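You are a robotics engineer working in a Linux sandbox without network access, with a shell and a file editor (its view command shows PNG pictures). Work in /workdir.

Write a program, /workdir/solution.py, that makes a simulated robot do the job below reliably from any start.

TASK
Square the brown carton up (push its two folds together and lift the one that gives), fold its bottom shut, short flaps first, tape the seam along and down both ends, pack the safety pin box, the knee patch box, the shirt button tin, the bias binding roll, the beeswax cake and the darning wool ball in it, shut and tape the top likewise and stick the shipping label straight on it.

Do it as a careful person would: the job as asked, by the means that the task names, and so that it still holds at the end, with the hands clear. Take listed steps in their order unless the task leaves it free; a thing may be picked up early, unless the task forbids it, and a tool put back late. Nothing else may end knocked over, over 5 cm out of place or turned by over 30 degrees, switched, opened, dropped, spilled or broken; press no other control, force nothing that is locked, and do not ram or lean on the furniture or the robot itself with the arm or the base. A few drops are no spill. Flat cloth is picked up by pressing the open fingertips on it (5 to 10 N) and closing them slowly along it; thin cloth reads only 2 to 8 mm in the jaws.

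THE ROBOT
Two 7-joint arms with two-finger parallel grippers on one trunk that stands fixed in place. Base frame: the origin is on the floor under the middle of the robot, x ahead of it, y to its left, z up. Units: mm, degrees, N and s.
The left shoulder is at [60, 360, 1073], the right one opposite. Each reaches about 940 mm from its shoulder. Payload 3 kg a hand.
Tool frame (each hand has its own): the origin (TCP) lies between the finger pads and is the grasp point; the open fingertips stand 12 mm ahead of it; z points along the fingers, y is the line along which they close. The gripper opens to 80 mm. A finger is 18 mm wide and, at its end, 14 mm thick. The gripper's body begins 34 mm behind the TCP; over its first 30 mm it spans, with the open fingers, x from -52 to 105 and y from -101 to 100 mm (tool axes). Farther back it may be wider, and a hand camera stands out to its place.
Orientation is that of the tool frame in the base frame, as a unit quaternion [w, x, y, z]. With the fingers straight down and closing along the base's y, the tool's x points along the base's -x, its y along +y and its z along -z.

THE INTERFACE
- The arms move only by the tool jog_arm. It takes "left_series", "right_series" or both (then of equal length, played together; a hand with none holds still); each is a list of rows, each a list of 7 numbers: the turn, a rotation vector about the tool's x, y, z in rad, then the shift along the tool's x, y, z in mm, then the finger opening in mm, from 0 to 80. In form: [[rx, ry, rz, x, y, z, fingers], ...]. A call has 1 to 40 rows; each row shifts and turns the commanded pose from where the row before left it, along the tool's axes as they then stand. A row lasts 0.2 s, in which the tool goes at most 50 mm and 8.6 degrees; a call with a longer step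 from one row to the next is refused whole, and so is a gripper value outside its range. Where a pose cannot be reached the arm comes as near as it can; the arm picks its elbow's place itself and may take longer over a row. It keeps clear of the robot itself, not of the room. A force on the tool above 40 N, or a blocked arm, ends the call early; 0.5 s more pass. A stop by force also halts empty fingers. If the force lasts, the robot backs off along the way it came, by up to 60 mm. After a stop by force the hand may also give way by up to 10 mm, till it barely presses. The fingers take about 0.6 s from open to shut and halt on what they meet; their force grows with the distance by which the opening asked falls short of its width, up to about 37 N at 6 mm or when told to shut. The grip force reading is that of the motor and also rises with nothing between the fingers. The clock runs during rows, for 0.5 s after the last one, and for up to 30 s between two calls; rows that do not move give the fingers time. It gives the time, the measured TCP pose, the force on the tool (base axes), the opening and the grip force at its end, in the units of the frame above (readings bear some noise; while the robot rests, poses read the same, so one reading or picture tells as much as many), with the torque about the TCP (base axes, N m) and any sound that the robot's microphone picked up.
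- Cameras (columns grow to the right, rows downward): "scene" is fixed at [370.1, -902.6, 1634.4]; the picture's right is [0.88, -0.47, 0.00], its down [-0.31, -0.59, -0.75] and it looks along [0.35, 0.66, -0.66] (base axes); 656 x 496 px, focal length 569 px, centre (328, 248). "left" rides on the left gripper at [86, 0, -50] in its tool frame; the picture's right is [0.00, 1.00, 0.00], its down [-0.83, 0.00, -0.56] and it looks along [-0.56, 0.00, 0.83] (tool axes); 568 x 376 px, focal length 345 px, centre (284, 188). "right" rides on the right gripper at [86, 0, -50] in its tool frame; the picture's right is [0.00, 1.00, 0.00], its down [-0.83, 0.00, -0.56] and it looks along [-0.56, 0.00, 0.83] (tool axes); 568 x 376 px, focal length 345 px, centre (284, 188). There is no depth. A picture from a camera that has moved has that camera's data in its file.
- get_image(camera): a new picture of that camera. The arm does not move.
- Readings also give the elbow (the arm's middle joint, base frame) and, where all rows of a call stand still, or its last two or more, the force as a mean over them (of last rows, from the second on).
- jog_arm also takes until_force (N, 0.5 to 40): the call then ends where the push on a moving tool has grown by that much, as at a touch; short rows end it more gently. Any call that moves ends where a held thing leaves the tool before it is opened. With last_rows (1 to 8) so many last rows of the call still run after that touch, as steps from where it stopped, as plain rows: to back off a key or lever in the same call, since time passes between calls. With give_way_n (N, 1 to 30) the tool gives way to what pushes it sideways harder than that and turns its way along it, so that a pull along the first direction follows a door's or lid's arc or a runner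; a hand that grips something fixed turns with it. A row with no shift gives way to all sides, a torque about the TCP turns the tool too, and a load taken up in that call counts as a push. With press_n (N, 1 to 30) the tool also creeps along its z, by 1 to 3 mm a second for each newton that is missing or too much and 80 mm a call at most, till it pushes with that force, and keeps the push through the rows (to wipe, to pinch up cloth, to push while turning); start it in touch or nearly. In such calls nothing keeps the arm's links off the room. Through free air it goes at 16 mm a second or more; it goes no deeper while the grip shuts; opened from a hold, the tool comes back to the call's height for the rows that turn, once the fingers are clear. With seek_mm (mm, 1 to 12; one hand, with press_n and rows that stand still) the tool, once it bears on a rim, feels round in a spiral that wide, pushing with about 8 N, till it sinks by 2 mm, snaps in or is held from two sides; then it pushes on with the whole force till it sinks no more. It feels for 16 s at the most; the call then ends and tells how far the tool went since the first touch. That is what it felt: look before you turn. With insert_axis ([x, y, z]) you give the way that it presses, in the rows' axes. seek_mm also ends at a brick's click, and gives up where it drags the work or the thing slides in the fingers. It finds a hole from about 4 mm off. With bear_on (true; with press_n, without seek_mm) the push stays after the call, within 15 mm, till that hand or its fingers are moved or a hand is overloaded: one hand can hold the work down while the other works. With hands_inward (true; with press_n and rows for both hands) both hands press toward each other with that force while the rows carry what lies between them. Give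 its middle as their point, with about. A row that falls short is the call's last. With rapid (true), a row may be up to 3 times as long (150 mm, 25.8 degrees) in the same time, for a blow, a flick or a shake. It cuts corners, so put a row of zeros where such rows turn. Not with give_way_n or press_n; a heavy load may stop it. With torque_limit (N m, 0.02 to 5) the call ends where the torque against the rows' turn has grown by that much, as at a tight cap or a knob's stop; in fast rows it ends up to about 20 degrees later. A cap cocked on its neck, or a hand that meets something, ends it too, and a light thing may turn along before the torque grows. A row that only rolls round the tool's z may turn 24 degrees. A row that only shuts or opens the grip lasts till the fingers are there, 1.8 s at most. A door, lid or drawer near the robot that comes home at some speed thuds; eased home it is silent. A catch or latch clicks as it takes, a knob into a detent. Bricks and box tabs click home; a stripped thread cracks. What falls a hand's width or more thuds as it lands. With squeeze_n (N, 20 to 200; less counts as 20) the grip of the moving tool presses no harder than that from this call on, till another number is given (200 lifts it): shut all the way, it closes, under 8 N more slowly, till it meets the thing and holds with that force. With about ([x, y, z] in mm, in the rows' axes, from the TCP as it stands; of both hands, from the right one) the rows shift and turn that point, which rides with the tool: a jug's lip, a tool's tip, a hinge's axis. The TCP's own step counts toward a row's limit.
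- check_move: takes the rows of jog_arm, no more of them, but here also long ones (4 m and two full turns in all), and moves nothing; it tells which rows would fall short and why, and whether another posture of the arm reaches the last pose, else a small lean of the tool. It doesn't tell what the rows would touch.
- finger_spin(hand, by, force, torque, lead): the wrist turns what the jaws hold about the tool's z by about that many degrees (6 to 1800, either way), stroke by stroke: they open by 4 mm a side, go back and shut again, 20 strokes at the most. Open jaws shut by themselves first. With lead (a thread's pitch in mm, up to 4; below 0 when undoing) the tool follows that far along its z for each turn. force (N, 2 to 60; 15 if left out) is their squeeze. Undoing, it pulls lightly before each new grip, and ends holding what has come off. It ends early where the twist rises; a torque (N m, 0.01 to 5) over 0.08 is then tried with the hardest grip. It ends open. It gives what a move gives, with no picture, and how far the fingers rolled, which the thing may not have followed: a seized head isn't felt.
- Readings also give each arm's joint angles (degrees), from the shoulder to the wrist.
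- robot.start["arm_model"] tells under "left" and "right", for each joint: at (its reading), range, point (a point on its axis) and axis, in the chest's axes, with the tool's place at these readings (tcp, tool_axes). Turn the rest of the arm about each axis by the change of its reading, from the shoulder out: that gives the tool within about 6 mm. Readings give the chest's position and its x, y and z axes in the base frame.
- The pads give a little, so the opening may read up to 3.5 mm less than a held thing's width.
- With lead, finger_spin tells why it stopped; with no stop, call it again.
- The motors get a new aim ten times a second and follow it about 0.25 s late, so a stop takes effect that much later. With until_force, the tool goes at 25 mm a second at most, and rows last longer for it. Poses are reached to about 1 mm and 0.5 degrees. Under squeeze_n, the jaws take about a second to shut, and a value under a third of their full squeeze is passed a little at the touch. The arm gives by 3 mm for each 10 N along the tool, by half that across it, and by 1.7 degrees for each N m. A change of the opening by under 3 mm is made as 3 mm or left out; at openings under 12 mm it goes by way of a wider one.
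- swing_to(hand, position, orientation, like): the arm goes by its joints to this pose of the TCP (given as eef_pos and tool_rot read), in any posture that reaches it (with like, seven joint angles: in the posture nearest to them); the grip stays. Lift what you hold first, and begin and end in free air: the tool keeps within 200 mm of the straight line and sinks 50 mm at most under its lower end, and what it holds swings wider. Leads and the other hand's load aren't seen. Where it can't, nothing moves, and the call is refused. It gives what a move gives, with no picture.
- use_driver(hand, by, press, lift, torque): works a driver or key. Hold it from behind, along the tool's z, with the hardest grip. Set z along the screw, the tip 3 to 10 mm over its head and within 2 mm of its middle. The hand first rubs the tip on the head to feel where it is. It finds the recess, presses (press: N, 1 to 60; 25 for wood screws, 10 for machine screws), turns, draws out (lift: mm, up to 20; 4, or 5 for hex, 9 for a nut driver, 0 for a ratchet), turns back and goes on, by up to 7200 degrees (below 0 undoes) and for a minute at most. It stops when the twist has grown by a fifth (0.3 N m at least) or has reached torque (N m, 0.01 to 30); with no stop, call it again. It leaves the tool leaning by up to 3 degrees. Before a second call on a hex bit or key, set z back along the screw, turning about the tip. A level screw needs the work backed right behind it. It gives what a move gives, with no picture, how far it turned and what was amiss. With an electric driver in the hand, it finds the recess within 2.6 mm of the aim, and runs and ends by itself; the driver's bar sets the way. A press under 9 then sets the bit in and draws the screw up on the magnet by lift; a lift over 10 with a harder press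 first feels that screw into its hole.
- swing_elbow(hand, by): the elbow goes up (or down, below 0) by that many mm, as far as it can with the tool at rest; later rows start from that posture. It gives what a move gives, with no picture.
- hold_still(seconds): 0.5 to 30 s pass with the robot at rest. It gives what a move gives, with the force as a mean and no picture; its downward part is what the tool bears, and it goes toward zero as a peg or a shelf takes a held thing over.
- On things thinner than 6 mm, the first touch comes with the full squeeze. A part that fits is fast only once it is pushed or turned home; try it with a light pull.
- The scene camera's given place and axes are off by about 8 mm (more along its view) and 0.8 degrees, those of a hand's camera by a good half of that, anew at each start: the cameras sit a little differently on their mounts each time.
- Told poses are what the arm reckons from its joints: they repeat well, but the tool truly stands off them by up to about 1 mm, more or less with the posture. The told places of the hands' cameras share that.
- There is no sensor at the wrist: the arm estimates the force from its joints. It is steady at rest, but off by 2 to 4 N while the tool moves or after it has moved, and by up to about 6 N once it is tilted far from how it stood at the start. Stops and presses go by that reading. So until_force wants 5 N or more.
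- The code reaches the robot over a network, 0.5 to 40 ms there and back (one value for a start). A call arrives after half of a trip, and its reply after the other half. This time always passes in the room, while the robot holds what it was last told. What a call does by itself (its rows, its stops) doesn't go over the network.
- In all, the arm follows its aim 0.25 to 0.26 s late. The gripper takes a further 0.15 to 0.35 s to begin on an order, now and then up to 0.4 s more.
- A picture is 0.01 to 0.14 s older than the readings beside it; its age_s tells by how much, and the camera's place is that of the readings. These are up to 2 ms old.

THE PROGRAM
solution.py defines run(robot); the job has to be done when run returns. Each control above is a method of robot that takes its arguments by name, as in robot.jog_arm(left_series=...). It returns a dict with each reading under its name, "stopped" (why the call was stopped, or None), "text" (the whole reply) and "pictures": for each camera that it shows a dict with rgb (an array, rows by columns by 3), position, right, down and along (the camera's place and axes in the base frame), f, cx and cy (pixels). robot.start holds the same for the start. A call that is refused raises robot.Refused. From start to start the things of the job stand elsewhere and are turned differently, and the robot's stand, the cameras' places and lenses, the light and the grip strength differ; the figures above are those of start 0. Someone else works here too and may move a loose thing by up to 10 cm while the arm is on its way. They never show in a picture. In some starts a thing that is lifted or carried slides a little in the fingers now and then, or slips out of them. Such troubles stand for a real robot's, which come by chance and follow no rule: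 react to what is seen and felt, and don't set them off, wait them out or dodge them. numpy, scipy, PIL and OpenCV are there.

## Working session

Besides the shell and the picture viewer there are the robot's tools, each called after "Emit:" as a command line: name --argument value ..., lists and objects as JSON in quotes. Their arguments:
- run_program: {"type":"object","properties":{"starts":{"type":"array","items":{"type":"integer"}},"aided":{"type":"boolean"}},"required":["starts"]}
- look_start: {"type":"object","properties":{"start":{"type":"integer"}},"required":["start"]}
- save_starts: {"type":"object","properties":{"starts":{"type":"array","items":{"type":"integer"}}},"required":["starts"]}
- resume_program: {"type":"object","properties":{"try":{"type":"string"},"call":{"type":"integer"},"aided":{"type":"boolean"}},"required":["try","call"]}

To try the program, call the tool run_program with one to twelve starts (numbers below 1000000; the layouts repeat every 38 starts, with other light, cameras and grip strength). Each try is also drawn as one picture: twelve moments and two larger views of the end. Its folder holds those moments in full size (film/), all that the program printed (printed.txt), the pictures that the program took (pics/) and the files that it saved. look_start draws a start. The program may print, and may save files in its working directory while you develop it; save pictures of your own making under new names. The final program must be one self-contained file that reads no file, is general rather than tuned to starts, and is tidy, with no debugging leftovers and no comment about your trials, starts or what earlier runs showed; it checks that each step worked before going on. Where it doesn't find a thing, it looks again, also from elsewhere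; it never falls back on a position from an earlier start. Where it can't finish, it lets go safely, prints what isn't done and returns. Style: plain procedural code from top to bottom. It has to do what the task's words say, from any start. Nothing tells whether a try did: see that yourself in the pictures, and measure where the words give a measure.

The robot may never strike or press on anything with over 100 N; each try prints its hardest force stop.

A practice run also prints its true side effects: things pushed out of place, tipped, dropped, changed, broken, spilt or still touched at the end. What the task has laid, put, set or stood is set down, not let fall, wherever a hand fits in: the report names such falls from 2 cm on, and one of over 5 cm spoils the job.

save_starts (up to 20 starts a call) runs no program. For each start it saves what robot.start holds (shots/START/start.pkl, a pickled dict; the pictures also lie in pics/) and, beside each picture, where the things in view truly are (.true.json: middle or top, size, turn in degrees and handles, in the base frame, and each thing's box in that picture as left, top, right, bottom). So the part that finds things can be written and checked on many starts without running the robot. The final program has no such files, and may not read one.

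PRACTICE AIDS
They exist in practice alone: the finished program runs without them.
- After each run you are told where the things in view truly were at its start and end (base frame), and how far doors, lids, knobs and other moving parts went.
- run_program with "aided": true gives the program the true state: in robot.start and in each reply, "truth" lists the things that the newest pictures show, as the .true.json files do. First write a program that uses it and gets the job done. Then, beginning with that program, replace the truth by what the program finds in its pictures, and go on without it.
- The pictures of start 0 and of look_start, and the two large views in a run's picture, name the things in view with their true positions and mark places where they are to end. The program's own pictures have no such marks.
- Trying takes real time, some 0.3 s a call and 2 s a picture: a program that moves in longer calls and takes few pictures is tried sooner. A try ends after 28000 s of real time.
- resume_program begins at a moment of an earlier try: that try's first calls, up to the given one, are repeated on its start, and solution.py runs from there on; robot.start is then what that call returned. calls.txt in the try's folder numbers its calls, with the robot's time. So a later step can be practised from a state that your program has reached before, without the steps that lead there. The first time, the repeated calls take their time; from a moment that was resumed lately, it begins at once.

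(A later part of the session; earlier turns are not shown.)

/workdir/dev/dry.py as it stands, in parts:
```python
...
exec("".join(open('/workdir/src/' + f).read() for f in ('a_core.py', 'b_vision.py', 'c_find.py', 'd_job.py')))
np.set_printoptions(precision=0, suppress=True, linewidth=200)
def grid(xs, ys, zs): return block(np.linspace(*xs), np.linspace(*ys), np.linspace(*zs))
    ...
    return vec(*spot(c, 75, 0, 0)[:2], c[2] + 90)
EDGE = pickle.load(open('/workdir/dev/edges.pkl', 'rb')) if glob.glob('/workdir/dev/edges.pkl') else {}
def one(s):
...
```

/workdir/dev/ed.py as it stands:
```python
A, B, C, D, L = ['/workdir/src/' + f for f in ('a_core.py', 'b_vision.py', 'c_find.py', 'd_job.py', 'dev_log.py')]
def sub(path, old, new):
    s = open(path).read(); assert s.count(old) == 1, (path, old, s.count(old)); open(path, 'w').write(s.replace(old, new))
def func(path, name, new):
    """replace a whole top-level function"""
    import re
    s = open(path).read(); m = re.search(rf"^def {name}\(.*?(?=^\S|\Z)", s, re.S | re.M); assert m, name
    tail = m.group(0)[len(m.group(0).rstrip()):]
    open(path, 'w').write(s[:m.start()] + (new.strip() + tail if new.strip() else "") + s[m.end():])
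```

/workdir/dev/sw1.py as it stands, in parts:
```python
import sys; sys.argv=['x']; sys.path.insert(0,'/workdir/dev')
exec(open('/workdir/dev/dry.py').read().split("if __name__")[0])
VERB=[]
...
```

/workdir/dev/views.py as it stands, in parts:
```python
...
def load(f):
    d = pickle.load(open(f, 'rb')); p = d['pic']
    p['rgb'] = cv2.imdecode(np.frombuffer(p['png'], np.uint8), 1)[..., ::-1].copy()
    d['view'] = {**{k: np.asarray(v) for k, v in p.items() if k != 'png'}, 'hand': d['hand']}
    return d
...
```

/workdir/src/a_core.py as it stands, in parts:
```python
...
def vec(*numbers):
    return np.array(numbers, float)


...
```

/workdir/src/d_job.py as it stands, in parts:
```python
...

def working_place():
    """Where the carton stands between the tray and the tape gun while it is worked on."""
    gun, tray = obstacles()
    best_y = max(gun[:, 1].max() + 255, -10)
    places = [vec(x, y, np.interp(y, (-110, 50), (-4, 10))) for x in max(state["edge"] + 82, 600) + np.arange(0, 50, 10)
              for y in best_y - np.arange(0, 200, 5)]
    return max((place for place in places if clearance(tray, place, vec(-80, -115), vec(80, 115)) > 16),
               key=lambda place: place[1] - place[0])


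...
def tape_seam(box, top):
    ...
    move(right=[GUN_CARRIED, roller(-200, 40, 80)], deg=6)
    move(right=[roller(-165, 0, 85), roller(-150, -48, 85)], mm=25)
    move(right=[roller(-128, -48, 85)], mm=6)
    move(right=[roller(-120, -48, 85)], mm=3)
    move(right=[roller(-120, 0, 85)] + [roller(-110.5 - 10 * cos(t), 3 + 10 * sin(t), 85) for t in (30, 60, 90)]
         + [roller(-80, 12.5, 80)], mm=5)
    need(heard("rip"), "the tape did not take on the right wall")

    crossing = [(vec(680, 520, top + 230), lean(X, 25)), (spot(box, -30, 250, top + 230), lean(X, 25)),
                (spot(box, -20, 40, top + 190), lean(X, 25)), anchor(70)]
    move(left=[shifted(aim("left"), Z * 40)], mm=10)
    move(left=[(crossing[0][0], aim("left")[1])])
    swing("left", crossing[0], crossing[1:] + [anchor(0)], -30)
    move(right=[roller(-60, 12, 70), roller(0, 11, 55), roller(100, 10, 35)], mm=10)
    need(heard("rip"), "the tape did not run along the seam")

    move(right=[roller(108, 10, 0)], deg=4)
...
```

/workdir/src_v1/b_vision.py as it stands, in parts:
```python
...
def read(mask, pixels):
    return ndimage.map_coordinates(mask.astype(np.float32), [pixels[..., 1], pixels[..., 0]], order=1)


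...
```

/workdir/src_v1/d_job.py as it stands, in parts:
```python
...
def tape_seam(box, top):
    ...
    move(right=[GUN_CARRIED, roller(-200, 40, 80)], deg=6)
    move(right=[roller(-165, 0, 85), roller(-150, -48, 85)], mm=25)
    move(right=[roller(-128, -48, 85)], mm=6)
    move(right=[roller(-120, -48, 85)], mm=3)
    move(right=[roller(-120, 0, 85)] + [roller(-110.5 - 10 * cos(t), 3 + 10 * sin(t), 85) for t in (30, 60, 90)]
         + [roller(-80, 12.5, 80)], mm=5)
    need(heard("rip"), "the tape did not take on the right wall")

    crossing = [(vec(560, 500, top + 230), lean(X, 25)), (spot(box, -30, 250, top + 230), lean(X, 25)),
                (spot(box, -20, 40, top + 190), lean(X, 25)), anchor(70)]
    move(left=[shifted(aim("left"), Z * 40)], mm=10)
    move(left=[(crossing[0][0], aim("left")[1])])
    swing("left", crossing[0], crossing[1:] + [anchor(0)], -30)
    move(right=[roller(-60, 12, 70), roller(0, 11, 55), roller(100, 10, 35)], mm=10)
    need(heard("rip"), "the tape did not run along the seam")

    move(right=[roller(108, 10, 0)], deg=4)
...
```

```bash
cd /workdir; python3 - <<'E'
import sys,pickle,glob; sys.path.insert(0,'dev')
from ed import *
print(pickle.load(open('dev/edges.pkl','rb')))
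sub(D, "places = [vec(x, y, np.interp(y, (-110, 50), (-4, 10))) for x", "places = [vec(x, y, WORK_YAW) for x")
sub(D, "def working_place():", "WORK_YAW = 25\n\n\ndef working_place():")
sub(D, "vec(680, 520, top + 230)", "vec(560, 500, top + 230)")
s=open('dev/dry.py').read()
s=s.replace("np.set_printoptions(precision=0", "import os; exec(os.environ.get('SET', ''))\nnp.set_printoptions(precision=0")
open('dev/dry.py','w').write(s)
e=pickle.load(open('dev/edges.pkl','rb')); e[34]=584; pickle.dump(e,open('dev/edges.pkl','wb'))
E
cat dev/mkedges.py | head -20; time SET="WORK_YAW=25" OMP_NUM_THREADS=1 python3 dev/dry.py "[34,5,0,11]" 22 | cut -c1-170
```

```text
{0: 536, 1: 484, 10: 432, 11: 532, 12: 428, 13: 436, 2: 388, 3: 584, 4: 480, 5: 484, 6: 532, 7: 536, 8: 536, 9: 380}
import sys; sys.argv=['x']; exec(open('/workdir/dev/tv.py').read().split("if __name__")[0])
E={}
for run in sorted(glob.glob('/workdir/runs/06[5-8]_*')):
    V=[d['view'] for d in getviews(run)]; state['mount']={h:np.zeros(6) for h in HANDS}
    E[int(run.split('start')[1])]=int(MAP_X[np.argmax((top_view(V[:8], "bench", 0) > 0).sum(axis=1) > 25)])
print(E); pickle.dump(E,open('/workdir/dev/edges.pkl','wb'))
5 484 [600. -30.  25.] [600. -40.  55.];  TROUBLE 11 no posture reaches a pose take_label:515@label_to
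11 532 [614.  42.  25.] [600.  42.  55.];  TROUBLE 34 no posture reaches a pose square_up:117@open_sle
34 584 [ 666. -125.   25.] [ 649. -140.   55.];  TROUBLE 0 no posture reaches a pose take_label:515@label_to
0 536 [618. -75.  25.] [601. -75.  55.];  find_things:545@find_thi  REACH l      19 [-11. -34.   0. 128.   0.  86. -11.]  4: [0, 5, 11, 34]
find_things:545@find_thi  REACH r      19 [-11. -34.   0. 128.   0.  86. -11.]  4: [0, 5, 11, 34]
slide_flat:68@open_sle    REACH r      19 [14. 19.  0. 94. -0. 68.  7.]  3: [34, 0, 11]
slide_flat:69@open_sle    REACH r      19 [28. 45. -0. 57.  0. 78. 28.]  3: [11, 0, 34]
slide_flat:70@open_sle    REACH r      20 [ 14.  29.   0. 103.  -0.  48.   7.]  3: [34, 0, 11]
slide_flat:72@open_sle    REACH r      20 [ 14.  30.   0. 103.  -0.  47.   7.]  3: [34, 0, 11]
slide_flat:73@open_sle    REACH r      19 [ 16.  27.  -3. 109.   2.  45.  20.]  3: [34, 0, 11]
slide_flat:74@open_sle    REACH r      20 [33. 29.  1. 77. -0. 73. 33.]  3: [11, 34, 0]
square_up:117@open_sle    REACH r      19 [ -2.  -9.  -0. 130.  -7.  61. -73.]  4: [5, 34, 0, 11]
square_up:118@open_sle    REACH l      19 [ 29.  27.   0.  83.   8.  68. -80.]  3: [5, 0, 11]
push_folds:103@open_sle   REACH l      20 [ 29.  28.   0.  86.   8.  64. -81.]  3: [5, 0, 11]
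push_folds:103@open_sle   REACH r      20 [  2.  16.   0. 104.  -7.  60. -94.]  3: [0, 11, 5]
push_folds:104@open_sle   REACH l      19 [  9.  21.   1. 116.  11.  42. -87.]  3: [11, 0, 5]
push_folds:104@open_sle   REACH r      19 [ -3.   5.  -0. 138.  -9.  39. -70.]  3: [5, 11, 0]
push_folds:104@open_sle   obs r        12 gun roll/hand  1: [0]
push_folds:105@open_sle   REACH l      20 [ 27.  27.   2. 111.   9.  38. -59.]  3: [0, 5, 11]
push_folds:105@open_sle   REACH r      20 [ 18.  26.   0. 110.  -8.  46. -66.]  3: [11, 5, 0]
push_folds:105@open_sle   obs r        12 gun roll/hand  1: [0]
push_folds:106@open_sle   REACH l      20 [ 28.  28.   2. 108.   9.  39. -58.]  3: [0, 5, 11]
push_folds:106@open_sle   REACH r      20 [ 19.  26.   1. 108.  -8.  48. -65.]  3: [11, 5, 0]
push_folds:106@open_sle   obs r        22 gun roll/hand  1: [0]
push_folds:107@open_sle   REACH l      20 [ 27.  27.   2. 110.   9.  38. -58.]  3: [0, 11, 5]
push_folds:107@open_sle   REACH r      20 [ -1.   6.   1. 137.  -9.  39. -68.]  3: [5, 0, 11]
push_folds:108@open_sle   REACH l      19 [ 27.  33.   6. 102.  14.  36. -59.]  3: [0, 5, 11]
push_folds:108@open_sle   REACH r      19 [ -1.   1.   1. 135.  -8.  46. -68.]  3: [5, 11, 0]
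push_folds:108@open_sle   obs l        21 bench/hand  3: [0, 5, 11]
push_folds:109@open_sle   REACH l      20 [ 29.  29.   2. 106.   8.  40. -56.]  3: [0, 11, 5]
push_folds:109@open_sle   REACH r      20 [ -2.  -2.   0. 135.  -8.  49. -70.]  3: [5, 0, 11]
push_folds:110@open_sle   REACH l      20 [ 29.  26.   0.  80.   8.  72. -80.]  3: [5, 0, 11]
push_folds:110@open_sle   REACH r      20 [  1.  17.  -0. 104.  -7.  59. -96.]  3: [0, 11, 5]
stand_on_end:146@open_sle REACH l      19 [-11. -34.   0. 128.   0.  86. -11.]  3: [0, 5, 11]
stand_on_end:150@open_sle REACH r      19 [ 36. -29.   0. 150. -47.  43.  -7.]  3: [5, 11, 0]
stand_on_end:151@open_sle REACH r    -479 [-56. -19.  91. 169.  23. -32. -77.]  3: [0, 5, 11]
stand_on_end:151@open_sle slack r       2 j6 [-56. -19.  91. 169.  23. -32. -77.]  1: [0]
stand_on_end:152@open_sle REACH r    -539 [-69. -25. 100. 164.  15. -32. -70.]  3: [0, 5, 11]
stand_on_end:152@open_sle slack r       2 j6 [-61. -41.  82. 166. -31. -32. -28.]  1: [0]
pinch:137@open_sle        REACH r    -544 [-73. -26. 102. 163.  15. -32. -70.]  3: [0, 5, 11]
pinch:137@open_sle        slack r       2 j6 [-73. -26. 102. 163.  15. -32. -70.]  1: [0]
stand_on_end:154@open_sle REACH r     -11 [-78. -23. 104. 156.   0. -32. -63.]  3: [0, 11, 5]
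stand_on_end:154@open_sle slack r       2 j6 [-78. -23. 104. 156.   0. -32. -63.]  1: [0]
stand_on_end:155@open_sle REACH r      20 [-15.  25.  46.  85. -18.  82. -83.]  3: [0, 5, 11]
stand_on_end:156@open_sle REACH r      20 [-15.  25.  46.  85. -18.  82. -83.]  3: [0, 5, 11]
stand_on_end:157@open_sle REACH r      20 [ 28.  29.   3.  57.  -2.  94. -84.]  3: [11, 0, 5]
look_at_carton:-1@fold_botREACH r      19 [ 21. -26.   0. 121.   5.  77. -30.]  3: [5, 0, 11]
look_at_carton:-1@fold_botREACH l      19 [ 33.  -6.   3. 102.   3.  75. -15.]  3: [0, 5, 11]
fold_bottom:556@fold_bot  REACH r      19 [-11. -34.   0. 128.   0.  86. -11.]  3: [0, 5, 11]
take_near_flap:166@fold_botREACH l      19 [ 43.  21.   0.  71.  -0.  89. -22.]  3: [0, 5, 11]
take_near_flap:167@fold_botREACH l      20 [ 43.  20.   0.  77.  -0.  84. -22.]  3: [0, 5, 11]
take_near_flap:168@fold_botREACH l      19 [ 31.   4.   5. 103.  -0.  72. -30.]  3: [11, 0, 5]
pinch:137@fold_bot        REACH l      19 [ 31.   5.   5. 107.  -0.  68. -30.]  3: [11, 5, 0]
push_square:181@fold_bot  REACH r      19 [  7.   1.   5.  97.  -0.  82. -45.]  3: [5, 0, 11]
push_square:182@fold_bot  REACH r      20 [ 18.   7.   1.  94.  -0.  79. -38.]  3: [11, 0, 5]
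push_square:183@fold_bot  REACH r      19 [ 19.  15.   3.  93.  -1.  72. -45.]  3: [11, 0, 5]
fold_shut:241@fold_bot    REACH r      20 [  -4.   21.   16.   95.   40.   80. -116.]  3: [5, 0, 11]
fold_shut:243@fold_bot    REACH l      19 [ 31.   5.   5. 107.  -0.  68. -30.]  3: [11, 5, 0]
fold_shut:246@fold_bot    REACH l      20 [ 43.  19.   0.  80.  -0.  81. -22.]  3: [0, 5, 11]
fold_shut:247@fold_bot    REACH l      19 [  27.   26.    6.   76.    2.   81. -123.]  3: [0, 5, 11]
fold_shut:247@fold_bot    arms         14 body/body  3: [0, 5, 11]
fold_shut:249@fold_bot    REACH r      19 [  -9.   28.   12.   83.   37.   91. -119.]  3: [0, 5, 11]
fold_shut:249@fold_bot    arms         19 body/body  3: [0, 5, 11]
fold_shut:250@fold_bot    REACH r      20 [  -4.   27.   17.   87.   42.   83. -115.]  3: [11, 0, 5]
pinch:137@fold_bot        REACH r      20 [ -10.   15.   22.  109.   63.   85. -132.]  3: [11, 5, 0]
fold_shut:252@fold_bot    REACH r      19 [ -4.  37.  20.  81.  54. 103. -74.]  3: [11, 0, 5]
fold_shut:253@fold_bot    REACH l      20 [  29.   33.    6.   71.    2.   77. -121.]  3: [0, 5, 11]
fold_shut:254@fold_bot    REACH l      20 [ 32.  22.  -1.  85.  17.  53. -42.]  3: [0, 5, 11]
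fold_shut:255@fold_bot    REACH l      19 [ 24.  -5.  -1. 127.  23.  42. -57.]  3: [11, 5, 0]
fold_shut:256@fold_bot    REACH r      20 [-10.  42.  14.  74.  52. 118. -64.]  3: [0, 11, 5]
fold_shut:257@fold_bot    REACH r      20 [-10.  42.   9.  48.  28. 124. -90.]  3: [0, 11, 5]
fold_shut:258@fold_bot    REACH l      20 [ 24.  -2.  -0. 125.  19.  43. -54.]  3: [11, 5, 0]
take_gun:350@tape_bot     REACH r      19 [-12.   7.  -1. 103.   0.  70. -15.]  3: [5, 11, 0]
take_gun:354@tape_bot     REACH r      20 [ -9.  18.  -1. 112.   0.  50.  -9.]  3: [0, 11, 5]
take_gun:355@tape_bot     REACH r      20 [-12.  17.  -1. 116.   0.  48. -15.]  3: [5, 11, 0]
take_gun:357@tape_bot     REACH r      20 [-13.  19.  -1. 116.   0.  45. -15.]  3: [5, 11, 0]
take_gun:360@tape_bot     REACH r      20 [-9.  9. -1. 96.  0. 75. -9.]  3: [0, 11, 5]
tape_seam:387@tape_bot    REACH r      19 [  94.  -49.  -75.  116. -162.   15.  -74.]  3: [0, 5, 11]
tape_seam:387@tape_bot    slack r       2 j5 [  99.  -52.  -77.  111. -163.    9.  -77.]  3: [0, 5, 11]
tape_seam:388@tape_bot    REACH r      20 [ 110.  -40.  -80.  114. -163.   21.  -63.]  3: [11, 5, 0]
tape_seam:388@tape_bot    slack r       2 j5 [ 100.  -56.  -78.  114. -163.   13.  -78.]  3: [0, 5, 11]
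tape_seam:389@tape_bot    REACH r      20 [ 119.  -75.  -80.  124. -163.   39.  -95.]  3: [11, 5, 0]
tape_seam:389@tape_bot    slack r       2 j5 [ 104.  -76.  -80.  124. -163.   25.  -95.]  3: [0, 5, 11]
tape_seam:390@tape_bot    REACH r      20 [ 108.  -75.  -79.  129. -163.   34.  -93.]  3: [5, 0, 11]
tape_seam:390@tape_bot    slack r       2 j5 [ 105.  -76.  -80.  126. -163.   27.  -94.]  3: [0, 11, 5]
tape_seam:391@tape_bot    REACH r      20 [ 105.  -71.  -76.  124. -155.   26.  -96.]  3: [0, 5, 11]
tape_seam:391@tape_bot    slack r       4 j5 [ 105.  -75.  -79.  126. -162.   28.  -94.]  3: [0, 11, 5]
tape_seam:397@tape_bot    REACH l      19 [ 24.  -2.  -0. 126.  19.  43. -54.]  3: [11, 5, 0]
tape_seam:398@tape_bot    REACH l      20 [ 13. -10. -33.  99.  15.  87. -85.]  3: [0, 5, 11]
tape_seam:399@tape_bot    REACH l      20 [ 26. -27. -35. 118. -13.  60.  -6.]  3: [0, 5, 11]
tape_seam:400@tape_bot    REACH r   -1068 [ 163.  -37. -100.  113. -143.   67. -117.]  3: [11, 5, 0]
tape_seam:400@tape_bot    slack r       2 j1 [ 163.  -46.  -91.  113. -146.   66. -120.]  3: [11, 5, 0]
tape_seam:403@tape_bot    REACH r    -879 [ 163.  -98.  -74.  128. -163.   96. -199.]  3: [5, 0, 11]
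tape_seam:403@tape_bot    slack r       2 j1 [ 163.  -41.  -97.  125. -150.   71. -140.]  2: [0, 5]
tape_seam:404@tape_bot    REACH l      20 [ 34.   7.   9.  92. -20.  64.  48.]  3: [0, 5, 11]
tape_seam:404@tape_bot    arms         -9 body/roll  1: [5]
tape_seam:405@tape_bot    REACH l      20 [ 29.  13.   1. 102.  -0.  65.  55.]  3: [11, 5, 0]
tape_seam:405@tape_bot    arms        -16 body/roll  1: [5]
tape_seam:407@tape_bot    REACH r    -806 [ 163.  -98.  -77.  130. -163.   93. -197.]  3: [5, 0, 11]
tape_seam:407@tape_bot    arms        -32 body/roll  2: [5, 0]
tape_seam:407@tape_bot    slack r       2 j1 [ 163.  -64.  -93.  127. -163.   81. -163.]  2: [0, 5]
tape_seam:408@tape_bot    REACH r    -435 [ 163.  -66.  -92.  127. -163.   78. -160.]  3: [5, 0, 11]
tape_seam:408@tape_bot    arms          2 body/roll  1: [5]
tape_seam:408@tape_bot    slack r       2 j1 [ 163.  -64.  -93.  127. -163.   80. -157.]  2: [0, 5]
tape_seam:410@tape_bot    REACH r    -364 [ 163.  -66.  -91.  127. -163.   79. -145.]  3: [5, 0, 11]
tape_seam:410@tape_bot    arms          4 body/roll  1: [5]
tape_seam:410@tape_bot    slack r       2 j1 [ 163.  -64.  -93.  127. -163.   81. -142.]  2: [0, 5]
tape_seam:411@tape_bot    REACH l      19 [32. 26.  8. 82. -4. 73. 65.]  3: [0, 5, 11]
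tape_seam:411@tape_bot    arms          8 body/roll  1: [5]
tape_seam:412@tape_bot    REACH l      20 [32. 25.  8. 75. -3. 80. 65.]  3: [0, 5, 11]
tape_seam:413@tape_bot    REACH r    -442 [ 163.  -89.  -84.  127. -163.   86. -152.]  3: [5, 11, 0]
tape_seam:413@tape_bot    slack r       2 j5 [ 156.  -67.  -87.  129. -163.   79. -132.]  2: [0, 5]
tape_seam:415@tape_bot    REACH r      20 [  82.   -7.  -52.  109. -158.   16.  -51.]  3: [11, 5, 0]
tape_seam:415@tape_bot    slack r       3 j5 [ 101.  -17.  -72.  108. -163.   15.  -53.]  3: [11, 0, 5]
put_gun_back:368@tape_bot REACH r      20 [  82.  -21.  -57.  119. -151.   25.  -61.]  3: [11, 0, 5]
put_gun_back:368@tape_bot slack r       2 j2 [ 107.  -98.  -64.  136. -156.   63. -130.]  3: [0, 5, 11]
put_gun_back:369@tape_bot REACH r      20 [124. -98. -49.  93. -97. 131.  31.]  3: [0, 11, 5]
put_gun_back:369@tape_bot slack r       2 j2 [101. -98. -76. 110. -93. 106.  28.]  2: [5, 0]
put_gun_back:370@tape_bot REACH r      20 [ 51.  26. -47. 115.  25.  50.  -9.]  3: [11, 5, 0]
put_gun_back:370@tape_bot slack r       2 j2 [108. -98. -76. 107. -94. 105.  33.]  2: [0, 5]
put_gun_back:371@tape_bot REACH r      20 [ 50.  27. -46. 115.  26.  49. -10.]  3: [11, 5, 0]
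put_gun_back:371@tape_bot slack r       2 j2 [107. -98. -78. 107. -94. 104.  33.]  2: [0, 5]
put_gun_back:373@tape_bot REACH r      20 [ 58.  11. -56.  95.  10.  79.   1.]  3: [11, 0, 5]
put_gun_back:373@tape_bot slack r       6 j2 [101. -96. -75. 109. -91. 106.  29.]  2: [5, 0]
look_at_carton:-1@turn_oveREACH r      19 [ 21. -26.   0. 121.   5.  77. -30.]  3: [5, 0, 11]
look_at_carton:-1@turn_oveREACH l      19 [ 31. -15.   0. 111.   3.  75. -19.]  3: [0, 5, 11]
tip_over:310@turn_ove     REACH r      19 [-22.  28.  21.  93.  67. 110.   3.]  3: [5, 0, 11]
tip_over:310@turn_ove     REACH l      19 [ 55. -19. -29. 145. 125.  47. -22.]  3: [0, 5, 11]
tip_over:311@turn_ove     REACH l      20 [ 56.  -8. -32. 147. 130.  59. -29.]  3: [0, 5, 11]
tip_over:311@turn_ove     REACH r      20 [-22.  37.  17.  89.  62. 111.  -2.]  3: [0, 11, 5]
tip_over:312@turn_ove     REACH l      20 [ 56.   4. -32. 146. 135.  68. -32.]  3: [0, 5, 11]
tip_over:312@turn_ove     REACH r      20 [-20.  40.  17.  92.  60. 107.  -8.]  3: [0, 5, 11]
tip_over:313@turn_ove     REACH l      19 [ 33.  -2. -23. 150. 121.  72. -29.]  3: [11, 5, 0]
tip_over:313@turn_ove     REACH r      19 [-18.  35.  21. 101.  64. 101.  -9.]  3: [5, 0, 11]
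tip_over:314@turn_ove     REACH l      19 [ 50.  11. -34. 130. 127.  67.  61.]  3: [0, 11, 5]
tip_over:314@turn_ove     REACH r      19 [-12.  42.  18.  83.  67. 103.  56.]  3: [5, 0, 11]
tip_over:315@turn_ove     REACH l      19 [ 49.  14. -33. 128. 127.  70.  71.]  3: [0, 5, 11]
tip_over:315@turn_ove     REACH r      20 [ 1. 61. 15. 59. 71. 99. 97.]  3: [11, 0, 5]
tip_over:315@turn_ove     obs l        17 darning wool ball/hand  1: [5]
tip_over:315@turn_ove     obs r        -8 gun roll/wrist  2: [11, 0]
tip_over:316@turn_ove     REACH l      20 [ 38.  14. -30. 136. 122.  78.  65.]  3: [5, 0, 11]
tip_over:316@turn_ove     REACH r      19 [ -9.  64.  13.  53.  67. 111.  97.]  3: [0, 11, 5]
tip_over:316@turn_ove     obs l        17 darning wool ball/hand  2: [5, 0]
tip_over:316@turn_ove     obs r       -11 gun roll/wrist  3: [11, 0, 5]
tip_over:317@turn_ove     REACH l      20 [ 49.  -3. -36. 132. 116.  60.  78.]  3: [0, 5, 11]
tip_over:317@turn_ove     REACH r      20 [-11.  58.  16.  46.  71. 114. 112.]  3: [0, 11, 5]
tip_over:317@turn_ove     slack r      15 j7 [-11.  58.  16.  46.  71. 114. 112.]  2: [0, 11]
tip_over:317@turn_ove     obs r        14 gun roll/wrist  2: [11, 0]
set_upright:325@turn_ove  REACH l      19 [-11. -34.   0. 128.   0.  86. -11.]  3: [0, 5, 11]
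SW set_upright:329@turn_oveobs r       -29 CARTON/hand  1: [5]
set_upright:329@turn_ove  REACH r      19 [ 30. -12.   1. 136. -77.   5.  -9.]  3: [11, 0, 5]
set_upright:330@turn_ove  REACH r    -308 [-130.   10.  163.  156. -163.   58.   79.]  3: [5, 0, 11]
set_upright:330@turn_ove  slack r       2 j2 [ -47.  -98.   90.  153.  163.   47. -161.]  3: [0, 5, 11]
set_upright:331@turn_ove  REACH r    -356 [-131.    2.  163.  147. -163.   56.   80.]  3: [5, 0, 11]
set_upright:331@turn_ove  slack r       2 j2 [ -48.  -98.   91.  150.  163.   43. -160.]  3: [0, 5, 11]
pinch:137@turn_ove        REACH r    -251 [ -57.  -98.   90.  141.  163.   42. -160.]  3: [0, 5, 11]
pinch:137@turn_ove        slack r       2 j2 [ -57.  -98.   90.  141.  163.   42. -160.]  3: [0, 5, 11]
set_upright:333@turn_ove  REACH r   -2697 [-157.  -12.  163.   80. -163.  -32.  107.]  3: [5, 0, 11]
set_upright:333@turn_ove  slack r       2 j2 [ -58.  -98.   89.  140.  163.   44. -160.]  3: [0, 5, 11]
set_upright:334@turn_ove  REACH r    -993 [-139.  -30.  163.   88. -163.  -32.   82.]  3: [5, 0, 11]
set_upright:334@turn_ove  slack r       2 j3 [-139.  -30.  163.   88. -163.  -32.   82.]  1: [5]
set_upright:335@turn_ove  REACH r    -891 [-139.  -33.  163.   87. -163.  -32.   82.]  3: [5, 0, 11]
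set_upright:335@turn_ove  slack r       2 j3 [-139.  -33.  163.   87. -163.  -32.   82.]  1: [5]
set_upright:336@turn_ove  REACH r    -989 [-130.  -18.  155.   98. -163.  -32.   82.]  3: [5, 11, 0]
set_upright:336@turn_ove  slack r       2 j3 [-139.  -31.  163.   88. -163.  -32.   82.]  1: [5]
SW look_at_carton:-1@open_topobs r       -22 CARTON/tip  1: [5]
look_at_carton:-1@open_topREACH r      19 [ 21. -27.   0. 129.   5.  70. -31.]  3: [5, 0, 11]
look_at_carton:-1@open_topREACH l      19 [ 33. -18.   0. 121.   3.  67. -18.]  3: [0, 5, 11]
splay_flaps:270@open_top  REACH r      19 [ -7.  22.  36.  86.   7.  75. -89.]  3: [11, 0, 5]
splay_flaps:270@open_top  REACH l      19 [  8.  30.  29.  73.   6.  81. -93.]  3: [0, 11, 5]
splay_flaps:271@open_top  REACH l      20 [ 88.  -2. -59. 124.  15.  41. -46.]  3: [5, 11, 0]
splay_flaps:271@open_top  REACH r      20 [ 91.  -3. -64. 130.  12.  34. -38.]  3: [5, 11, 0]
splay_flaps:273@open_top  REACH l      19 [ 88.  -4. -60. 131.  15.  36. -48.]  3: [5, 11, 0]
splay_flaps:273@open_top  REACH r      19 [ 83.  12. -57. 131.  14.  44. -40.]  3: [5, 11, 0]
splay_flaps:274@open_top  REACH l      19 [ 84. -13. -56. 133.   3.  38. -41.]  3: [5, 11, 0]
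splay_flaps:274@open_top  REACH r      19 [-82.  15. 115. 131. -12.  41. -15.]  3: [11, 5, 0]
drag_round:294@open_top   REACH r      19 [-11. -34.   0. 128.   0.  86. -11.]  3: [0, 5, 11]
take_near_flap:166@open_topREACH l      19 [ 44.  16.   1.  87.  -0.  76. -21.]  3: [0, 5, 11]
take_near_flap:167@open_topREACH l      20 [ 44.  17.   1.  91.  -0.  72. -21.]  3: [0, 5, 11]
take_near_flap:168@open_topREACH l      19 [ 26.   5.  11. 114.  -1.  60. -28.]  3: [11, 5, 0]
pinch:137@open_top        REACH l      19 [ 26.   6.  11. 116.  -1.  58. -28.]  3: [11, 5, 0]
drag_round:296@open_top   REACH l      19 [44. 21. -1. 93.  1. 65.  8.]  3: [5, 0, 11]
open_top:581@open_top     REACH l      19 [ 29.  13.   9. 108.  -2.  60.   4.]  3: [11, 5, 0]
open_top:582@open_top     REACH l      20 [48. 25. -3. 75.  1. 80. 10.]  3: [0, 5, 11]
pack:473@pack_ite         REACH r      19 [-11. -34.   0. 128.   0.  86. -11.]  3: [0, 5, 11]
take_item:455@pack_ite    REACH l      19 [  25.   31.    0.   74.  -23.   69. -102.]  3: [5, 0, 11]
take_item:458@pack_ite    REACH l      20 [  15.   43.    0.   80.   -0.   35. -180.]  3: [0, 11, 5]
take_item:459@pack_ite    REACH l      20 [   3.    9.   -3.  139.  -26.   10. -142.]  3: [11, 5, 0]
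take_item:459@pack_ite    obs l        12 darning wool ball/hand  3: [5, 0, 11]
take_item:461@pack_ite    REACH l      20 [   4.   12.   -5.  139.  -30.    8. -139.]  3: [11, 5, 0]
take_item:461@pack_ite    obs l        12 darning wool ball/hand  3: [5, 0, 11]
pack:481@pack_ite         REACH l      20 [  -9.    3.    0.  142.  -12.   12. -162.]  3: [11, 5, 0]
pack:482@pack_ite         REACH l      19 [36. 15.  0. 94. 24. 73. 84.]  3: [0, 5, 11]
pack:483@pack_ite         REACH l      20 [ 42.  28.   0.  81. -24.  75. -76.]  3: [0, 5, 11]
pack:484@pack_ite         REACH l      20 [ 26.  26.   7. 109. -35.  49. -69.]  3: [11, 5, 0]
pack:485@pack_ite         REACH l      20 [ 26.  26.   7. 109. -35.  49. -69.]  3: [11, 5, 0]
pack:486@pack_ite         REACH l      20 [ 42.  28.   0.  81. -24.  75. -76.]  3: [0, 5, 11]
look_at_carton:-1@fold_topREACH l      19 [ 33. -18.   0. 121.   3.  67. -18.]  3: [0, 5, 11]
look_at_carton:-1@fold_toparms         15 wrist/body  1: [11]
look_at_carton:-1@fold_topREACH r      19 [ 21. -27.   0. 129.   5.  70. -31.]  3: [5, 0, 11]
raise_long_flaps:284@fold_topREACH r      19 [ 29. -20.   0. 146.  35.  26. -53.]  3: [11, 5, 0]
raise_long_flaps:284@fold_topREACH l      19 [  15.   38.    0.   62.   33.   93. -112.]  3: [0, 5, 11]
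raise_long_flaps:285@fold_topREACH l      20 [  15.   38.    0.   64.   33.   91. -113.]  3: [0, 5, 11]
raise_long_flaps:285@fold_topREACH r      20 [ 40.  -8.  -6. 148.  60.  13. -77.]  3: [11, 5, 0]
raise_long_flaps:286@fold_topREACH l      19 [   7.   35.    0.   82.   31.   82. -128.]  3: [11, 5, 0]
raise_long_flaps:286@fold_topREACH r      19 [ 24. -10.  -5. 152.  65.  21. -94.]  3: [0, 5, 11]
raise_long_flaps:287@fold_topREACH l      20 [  18.   33.    1.   66.   33.   91. -108.]  3: [0, 5, 11]
raise_long_flaps:287@fold_topREACH r      20 [ 39.  -8.  -5. 139.  37.  19. -54.]  3: [11, 5, 0]
drag_round:294@fold_top   REACH r      19 [-11. -34.   0. 128.   0.  86. -11.]  3: [0, 5, 11]
take_near_flap:166@fold_topREACH l      19 [45. 25.  0. 74. -0. 81. 10.]  3: [0, 5, 11]
take_near_flap:167@fold_topREACH l      20 [45. 25.  0. 79. -0. 76. 10.]  3: [0, 5, 11]
take_near_flap:168@fold_topREACH l      19 [ 36.  11.   1. 105.  -0.  64.   3.]  3: [11, 5, 0]
pinch:137@fold_top        REACH l      19 [ 36.  12.   1. 108.  -0.  60.   3.]  3: [11, 5, 0]
drag_round:296@fold_top   REACH l      19 [42. 21.  1. 96. -0. 64.  5.]  3: [5, 0, 11]
fold_top:602@fold_top     REACH r      19 [   3.   23.    0.   81.   32.   90. -115.]  3: [5, 11, 0]
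fold_top:603@fold_top     REACH r      20 [  -0.   27.    0.   79.   31.   90. -120.]  3: [0, 11, 5]
fold_shut:241@fold_top    REACH r      20 [   1.   30.    0.   88.   32.   79. -125.]  3: [0, 5, 11]
fold_shut:243@fold_top    REACH l      20 [ 33.   8.   3. 114.  -0.  58. -30.]  3: [11, 5, 0]
fold_shut:246@fold_top    REACH l      20 [ 40.  20.   4.  90.  -1.  71. -21.]  3: [0, 5, 11]
fold_shut:247@fold_top    REACH l      19 [  26.   28.    8.   83.    0.   72. -122.]  3: [0, 5, 11]
fold_shut:247@fold_top    arms         14 body/body  3: [0, 5, 11]
fold_shut:249@fold_top    REACH r      19 [  -2.   30.    3.   87.   41.   87. -126.]  3: [0, 5, 11]
fold_shut:249@fold_top    arms         19 body/body  3: [0, 5, 11]
fold_shut:250@fold_top    REACH r      20 [   6.   30.    5.   90.   48.   80. -123.]  3: [11, 0, 5]
pinch:137@fold_top        REACH r      20 [   1.   20.   10.  111.   65.   84. -139.]  3: [11, 5, 0]
fold_shut:252@fold_top    REACH r      19 [  4.  41.   8.  82.  58. 103. -82.]  3: [11, 0, 5]
fold_shut:253@fold_top    REACH l      20 [  27.   35.    9.   78.    0.   68. -121.]  3: [0, 5, 11]
fold_shut:254@fold_top    REACH l      20 [ 31.  25.   1.  92.  18.  44. -45.]  3: [0, 5, 11]
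fold_shut:255@fold_top    REACH l      19 [ 28.   1.  -3. 131.  29.  33. -63.]  3: [11, 5, 0]
fold_shut:256@fold_top    REACH r      20 [ -4.  47.   5.  75.  53. 117. -71.]  3: [0, 11, 5]
fold_shut:257@fold_top    REACH r      20 [ -5.  45.   1.  60.  37. 120. -89.]  3: [0, 11, 5]
fold_shut:258@fold_top    REACH l      20 [ 28.   4.  -3. 129.  24.  34. -59.]  3: [11, 5, 0]
take_gun:350@tape_top     REACH r      19 [-12.   7.  -1. 103.   0.  70. -15.]  3: [5, 11, 0]
take_gun:354@tape_top     REACH r      20 [ -9.  18.  -1. 112.   0.  50.  -9.]  3: [0, 11, 5]
take_gun:355@tape_top     REACH r      20 [-12.  17.  -1. 116.   0.  48. -15.]  3: [5, 11, 0]
take_gun:357@tape_top     REACH r      20 [-13.  19.  -1. 116.   0.  45. -15.]  3: [5, 11, 0]
take_gun:360@tape_top     REACH r      20 [-9.  9. -1. 96.  0. 75. -9.]  3: [0, 11, 5]
tape_seam:387@tape_top    REACH r      19 [  62.  -14.  -46.  127. -163.   31.  -32.]  3: [11, 0, 5]
tape_seam:387@tape_top    slack r       2 j5 [  88.  -55.  -74.  130. -163.   35.  -75.]  3: [0, 5, 11]
tape_seam:388@tape_top    REACH r     -87 [ 120.  -98.  -83.  126. -163.   41. -116.]  3: [11, 5, 0]
tape_seam:388@tape_top    slack r       2 j5 [ 103.  -77.  -81.  121. -163.   21.  -99.]  3: [0, 5, 11]
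tape_seam:389@tape_top    REACH r     -99 [ 122.  -98.  -82.  127. -163.   44. -116.]  3: [11, 5, 0]
tape_seam:389@tape_top    slack r       2 j2 [ 105.  -98.  -85.  127. -163.   29. -117.]  3: [0, 5, 11]
tape_seam:390@tape_top    REACH r    -104 [ 123.  -98.  -82.  127. -163.   45. -116.]  3: [11, 5, 0]
tape_seam:390@tape_top    slack r       2 j2 [ 106.  -98.  -85.  129. -163.   31. -117.]  3: [0, 5, 11]
tape_seam:391@tape_top    REACH r     -96 [ 123.  -98.  -82.  127. -163.   45. -116.]  3: [11, 5, 0]
tape_seam:391@tape_top    slack r       2 j2 [ 107.  -98.  -84.  130. -163.   32. -117.]  3: [0, 5, 11]
tape_seam:397@tape_top    REACH l      19 [ 28.   4.  -3. 130.  25.  33. -60.]  3: [11, 5, 0]
tape_seam:398@tape_top    REACH l      20 [  9. -11. -29. 111.  15.  77. -88.]  3: [0, 5, 11]
tape_seam:399@tape_top    REACH l      19 [ 34. -30. -44. 128. -21.  51.  -0.]  3: [0, 5, 11]
tape_seam:400@tape_top    REACH r   -1784 [ 163.  -98.  -69.  118. -163.   91. -174.]  3: [11, 0, 5]
tape_seam:400@tape_top    slack r       2 j5 [ 115.  -92.  -78.  135. -163.   46. -121.]  3: [0, 5, 11]
tape_seam:403@tape_top    REACH r   -2581 [ 163.  -98.  -66.  118. -163.  104. -208.]  3: [11, 5, 0]
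tape_seam:403@tape_top    slack r       2 j1 [ 163.  -42. -101.  128. -155.   73. -125.]  3: [0, 5, 11]
tape_seam:404@tape_top    REACH l      20 [ 43.   8.  -2. 101. -20.  53.  51.]  3: [0, 5, 11]
tape_seam:404@tape_top    arms        -42 body/roll  3: [11, 5, 0]
tape_seam:405@tape_top    REACH l      20 [ 38.  17.  -9. 108.   3.  56.  53.]  3: [11, 5, 0]
tape_seam:405@tape_top    arms        -60 body/roll  3: [11, 5, 0]
tape_seam:407@tape_top    REACH r   -2740 [ 163.  -98.  -77.  117. -163.  103. -208.]  3: [11, 5, 0]
tape_seam:407@tape_top    arms        -78 body/roll  3: [11, 5, 0]
tape_seam:407@tape_top    slack r       2 j1 [ 163.  -60. -100.  129. -163.   79. -155.]  3: [0, 5, 11]
tape_seam:408@tape_top    REACH r   -2118 [ 163.  -98.  -79.  122. -163.   99. -196.]  3: [11, 5, 0]
tape_seam:408@tape_top    arms        -59 body/roll  3: [11, 5, 0]
tape_seam:408@tape_top    slack r       2 j1 [ 163.  -61. -100.  130. -163.   79. -150.]  3: [0, 5, 11]
tape_seam:410@tape_top    REACH r   -2885 [ 163.  -98.  -73.  117. -163.  108. -208.]  3: [11, 5, 0]
tape_seam:410@tape_top    arms        -60 link6/body  3: [11, 5, 0]
tape_seam:410@tape_top    slack r       2 j1 [ 163.  -59. -100.  130. -163.   79. -133.]  3: [0, 5, 11]
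tape_seam:411@tape_top    REACH l      20 [ 38.  16.  -9. 107.   3.  57.  53.]  3: [11, 5, 0]
tape_seam:411@tape_top    arms        -57 link6/body  3: [11, 5, 0]
tape_seam:412@tape_top    REACH l      20 [ 34. -30. -44. 128. -21.  51.  -0.]  3: [5, 0, 11]
tape_seam:412@tape_top    arms        -48 body/roll  2: [11, 5]
tape_seam:413@tape_top    REACH r   -4746 [ 163.   77. -124.  116. -100.   28.  -14.]  3: [11, 5, 0]
tape_seam:413@tape_top    slack r       2 j1 [ 163.  -59. -100.  129. -163.   79. -130.]  3: [0, 5, 11]
tape_seam:415@tape_top    REACH r    -138 [ 163.    3. -138.  114. -163.   21.  -34.]  3: [11, 5, 0]
tape_seam:415@tape_top    slack r       2 j5 [ 155.    4. -122.  116. -163.   25.  -39.]  3: [11, 5, 0]
put_gun_back:368@tape_top REACH r     -84 [ 163.    7. -140.  118. -163.   24.  -30.]  3: [11, 5, 0]
put_gun_back:368@tape_top slack r       2 j2 [ 132.  -98.  -41.   95. -119.  151.    5.]  3: [5, 11, 0]
put_gun_back:369@tape_top REACH r      20 [117. -98. -50.  96. -95. 130.  28.]  3: [5, 11, 0]
put_gun_back:369@tape_top slack r       2 j2 [101. -98. -76. 110. -93. 106.  28.]  2: [5, 0]
put_gun_back:370@tape_top REACH r      20 [ 146.  -25. -137.  115.  -22.   49.   22.]  3: [11, 5, 0]
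put_gun_back:370@tape_top slack r       2 j2 [108. -98. -76. 107. -94. 105.  33.]  2: [0, 5]
put_gun_back:371@tape_top REACH r      20 [ 146.  -26. -137.  115.  -23.   48.   23.]  3: [11, 5, 0]
put_gun_back:371@tape_top slack r       2 j2 [107. -98. -78. 107. -94. 104.  33.]  2: [0, 5]
put_gun_back:373@tape_top REACH r      20 [ 140.  -10. -129.   95.   -8.   79.   13.]  3: [11, 0, 5]
put_gun_back:373@tape_top slack r       6 j2 [101. -96. -75. 109. -91. 106.  29.]  2: [5, 0]
look_at_carton:-1@label_toREACH r      19 [ 21. -27.   0. 129.   5.  70. -31.]  3: [5, 0, 11]
look_at_carton:-1@label_toREACH l      19 [ 31. -16.   1. 119.   3.  67. -19.]  3: [0, 5, 11]
label_top:614@label_to    REACH l      19 [-11. -34.   0. 128.   0.  86. -11.]  3: [0, 5, 11]
take_label:500@label_to   REACH r      19 [  -7.  -11.   -1.  129.    4.   43. -192.]  3: [11, 5, 0]
take_label:507@label_to   REACH r      19 [-23. -20.  -0. 146.  64.  55.  13.]  3: [11, 5, 0]
take_label:508@label_to   REACH r      20 [-20.  -5.  -3. 150.  90.  51. -24.]  3: [11, 5, 0]
take_label:509@label_to   REACH r      19 [-19.  -5.  -3. 149.  90.  51. -24.]  3: [11, 5, 0]
take_label:511@label_to   REACH r      20 [-19.  -0.  -2. 145.  92.  51. -24.]  3: [11, 5, 0]
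take_label:513@label_to   REACH r      20 [-19.  -1.  -2. 145.  92.  51. -23.]  3: [11, 5, 0]
take_label:514@label_to   REACH r      20 [-36.  13.  -5. 123.  75.  72. -25.]  3: [0, 5, 11]
take_label:515@label_to   REACH r      20 [-20. -11.  -3. 149.  91.  53. -23.]  3: [11, 5, 0]
stick_label:529@label_to  REACH r       8 [ -3.  68.  61.  27.   4. 133.   5.]  1: [5]
stick_label:530@label_to  REACH r      19 [-10.  63.  60.  46.   6. 121.   3.]  1: [5]
stick_label:531@label_to  REACH r      19 [-11.  62.  58.  56.   3. 113.  -0.]  1: [5]
stick_label:532@label_to  REACH l      19 [ 25. -10.   1. 124.  21.  48. -51.]  1: [5]
stick_label:533@label_to  REACH l      20 [ 26.  -7.   2. 125.  22.  44. -51.]  1: [5]
stick_label:534@label_to  REACH l      20 [ 28.  11.   5. 126.  30.  25. -58.]  1: [5]
stick_label:535@label_to  REACH r      20 [ -8.  58.  52.  58.  -8. 111.   3.]  1: [5]
stick_label:536@label_to  REACH r      20 [ -9.  59.  51.  55.  -9. 114.   1.]  1: [5]
stick_label:537@label_to  REACH r      19 [ -7.  62.  49.  42. -11. 124.  -3.]  1: [5]
stick_label:538@label_to  REACH l      20 [ 32.  19.   4. 111.  22.  30. -47.]  1: [5]
stick_label:539@label_to  REACH l      20 [ 32.  16.   3. 112.  22.  32. -46.]  1: [5]
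label_top:619@label_to    REACH l      19 [-11. -34.   0. 128.   0.  86. -11.]  1: [5]
label_top:619@label_to    REACH r      19 [-11. -34.   0. 128.   0.  86. -11.]  1: [5]
real	0m46.126s
user	1m11.371s
sys	0m0.161s
```

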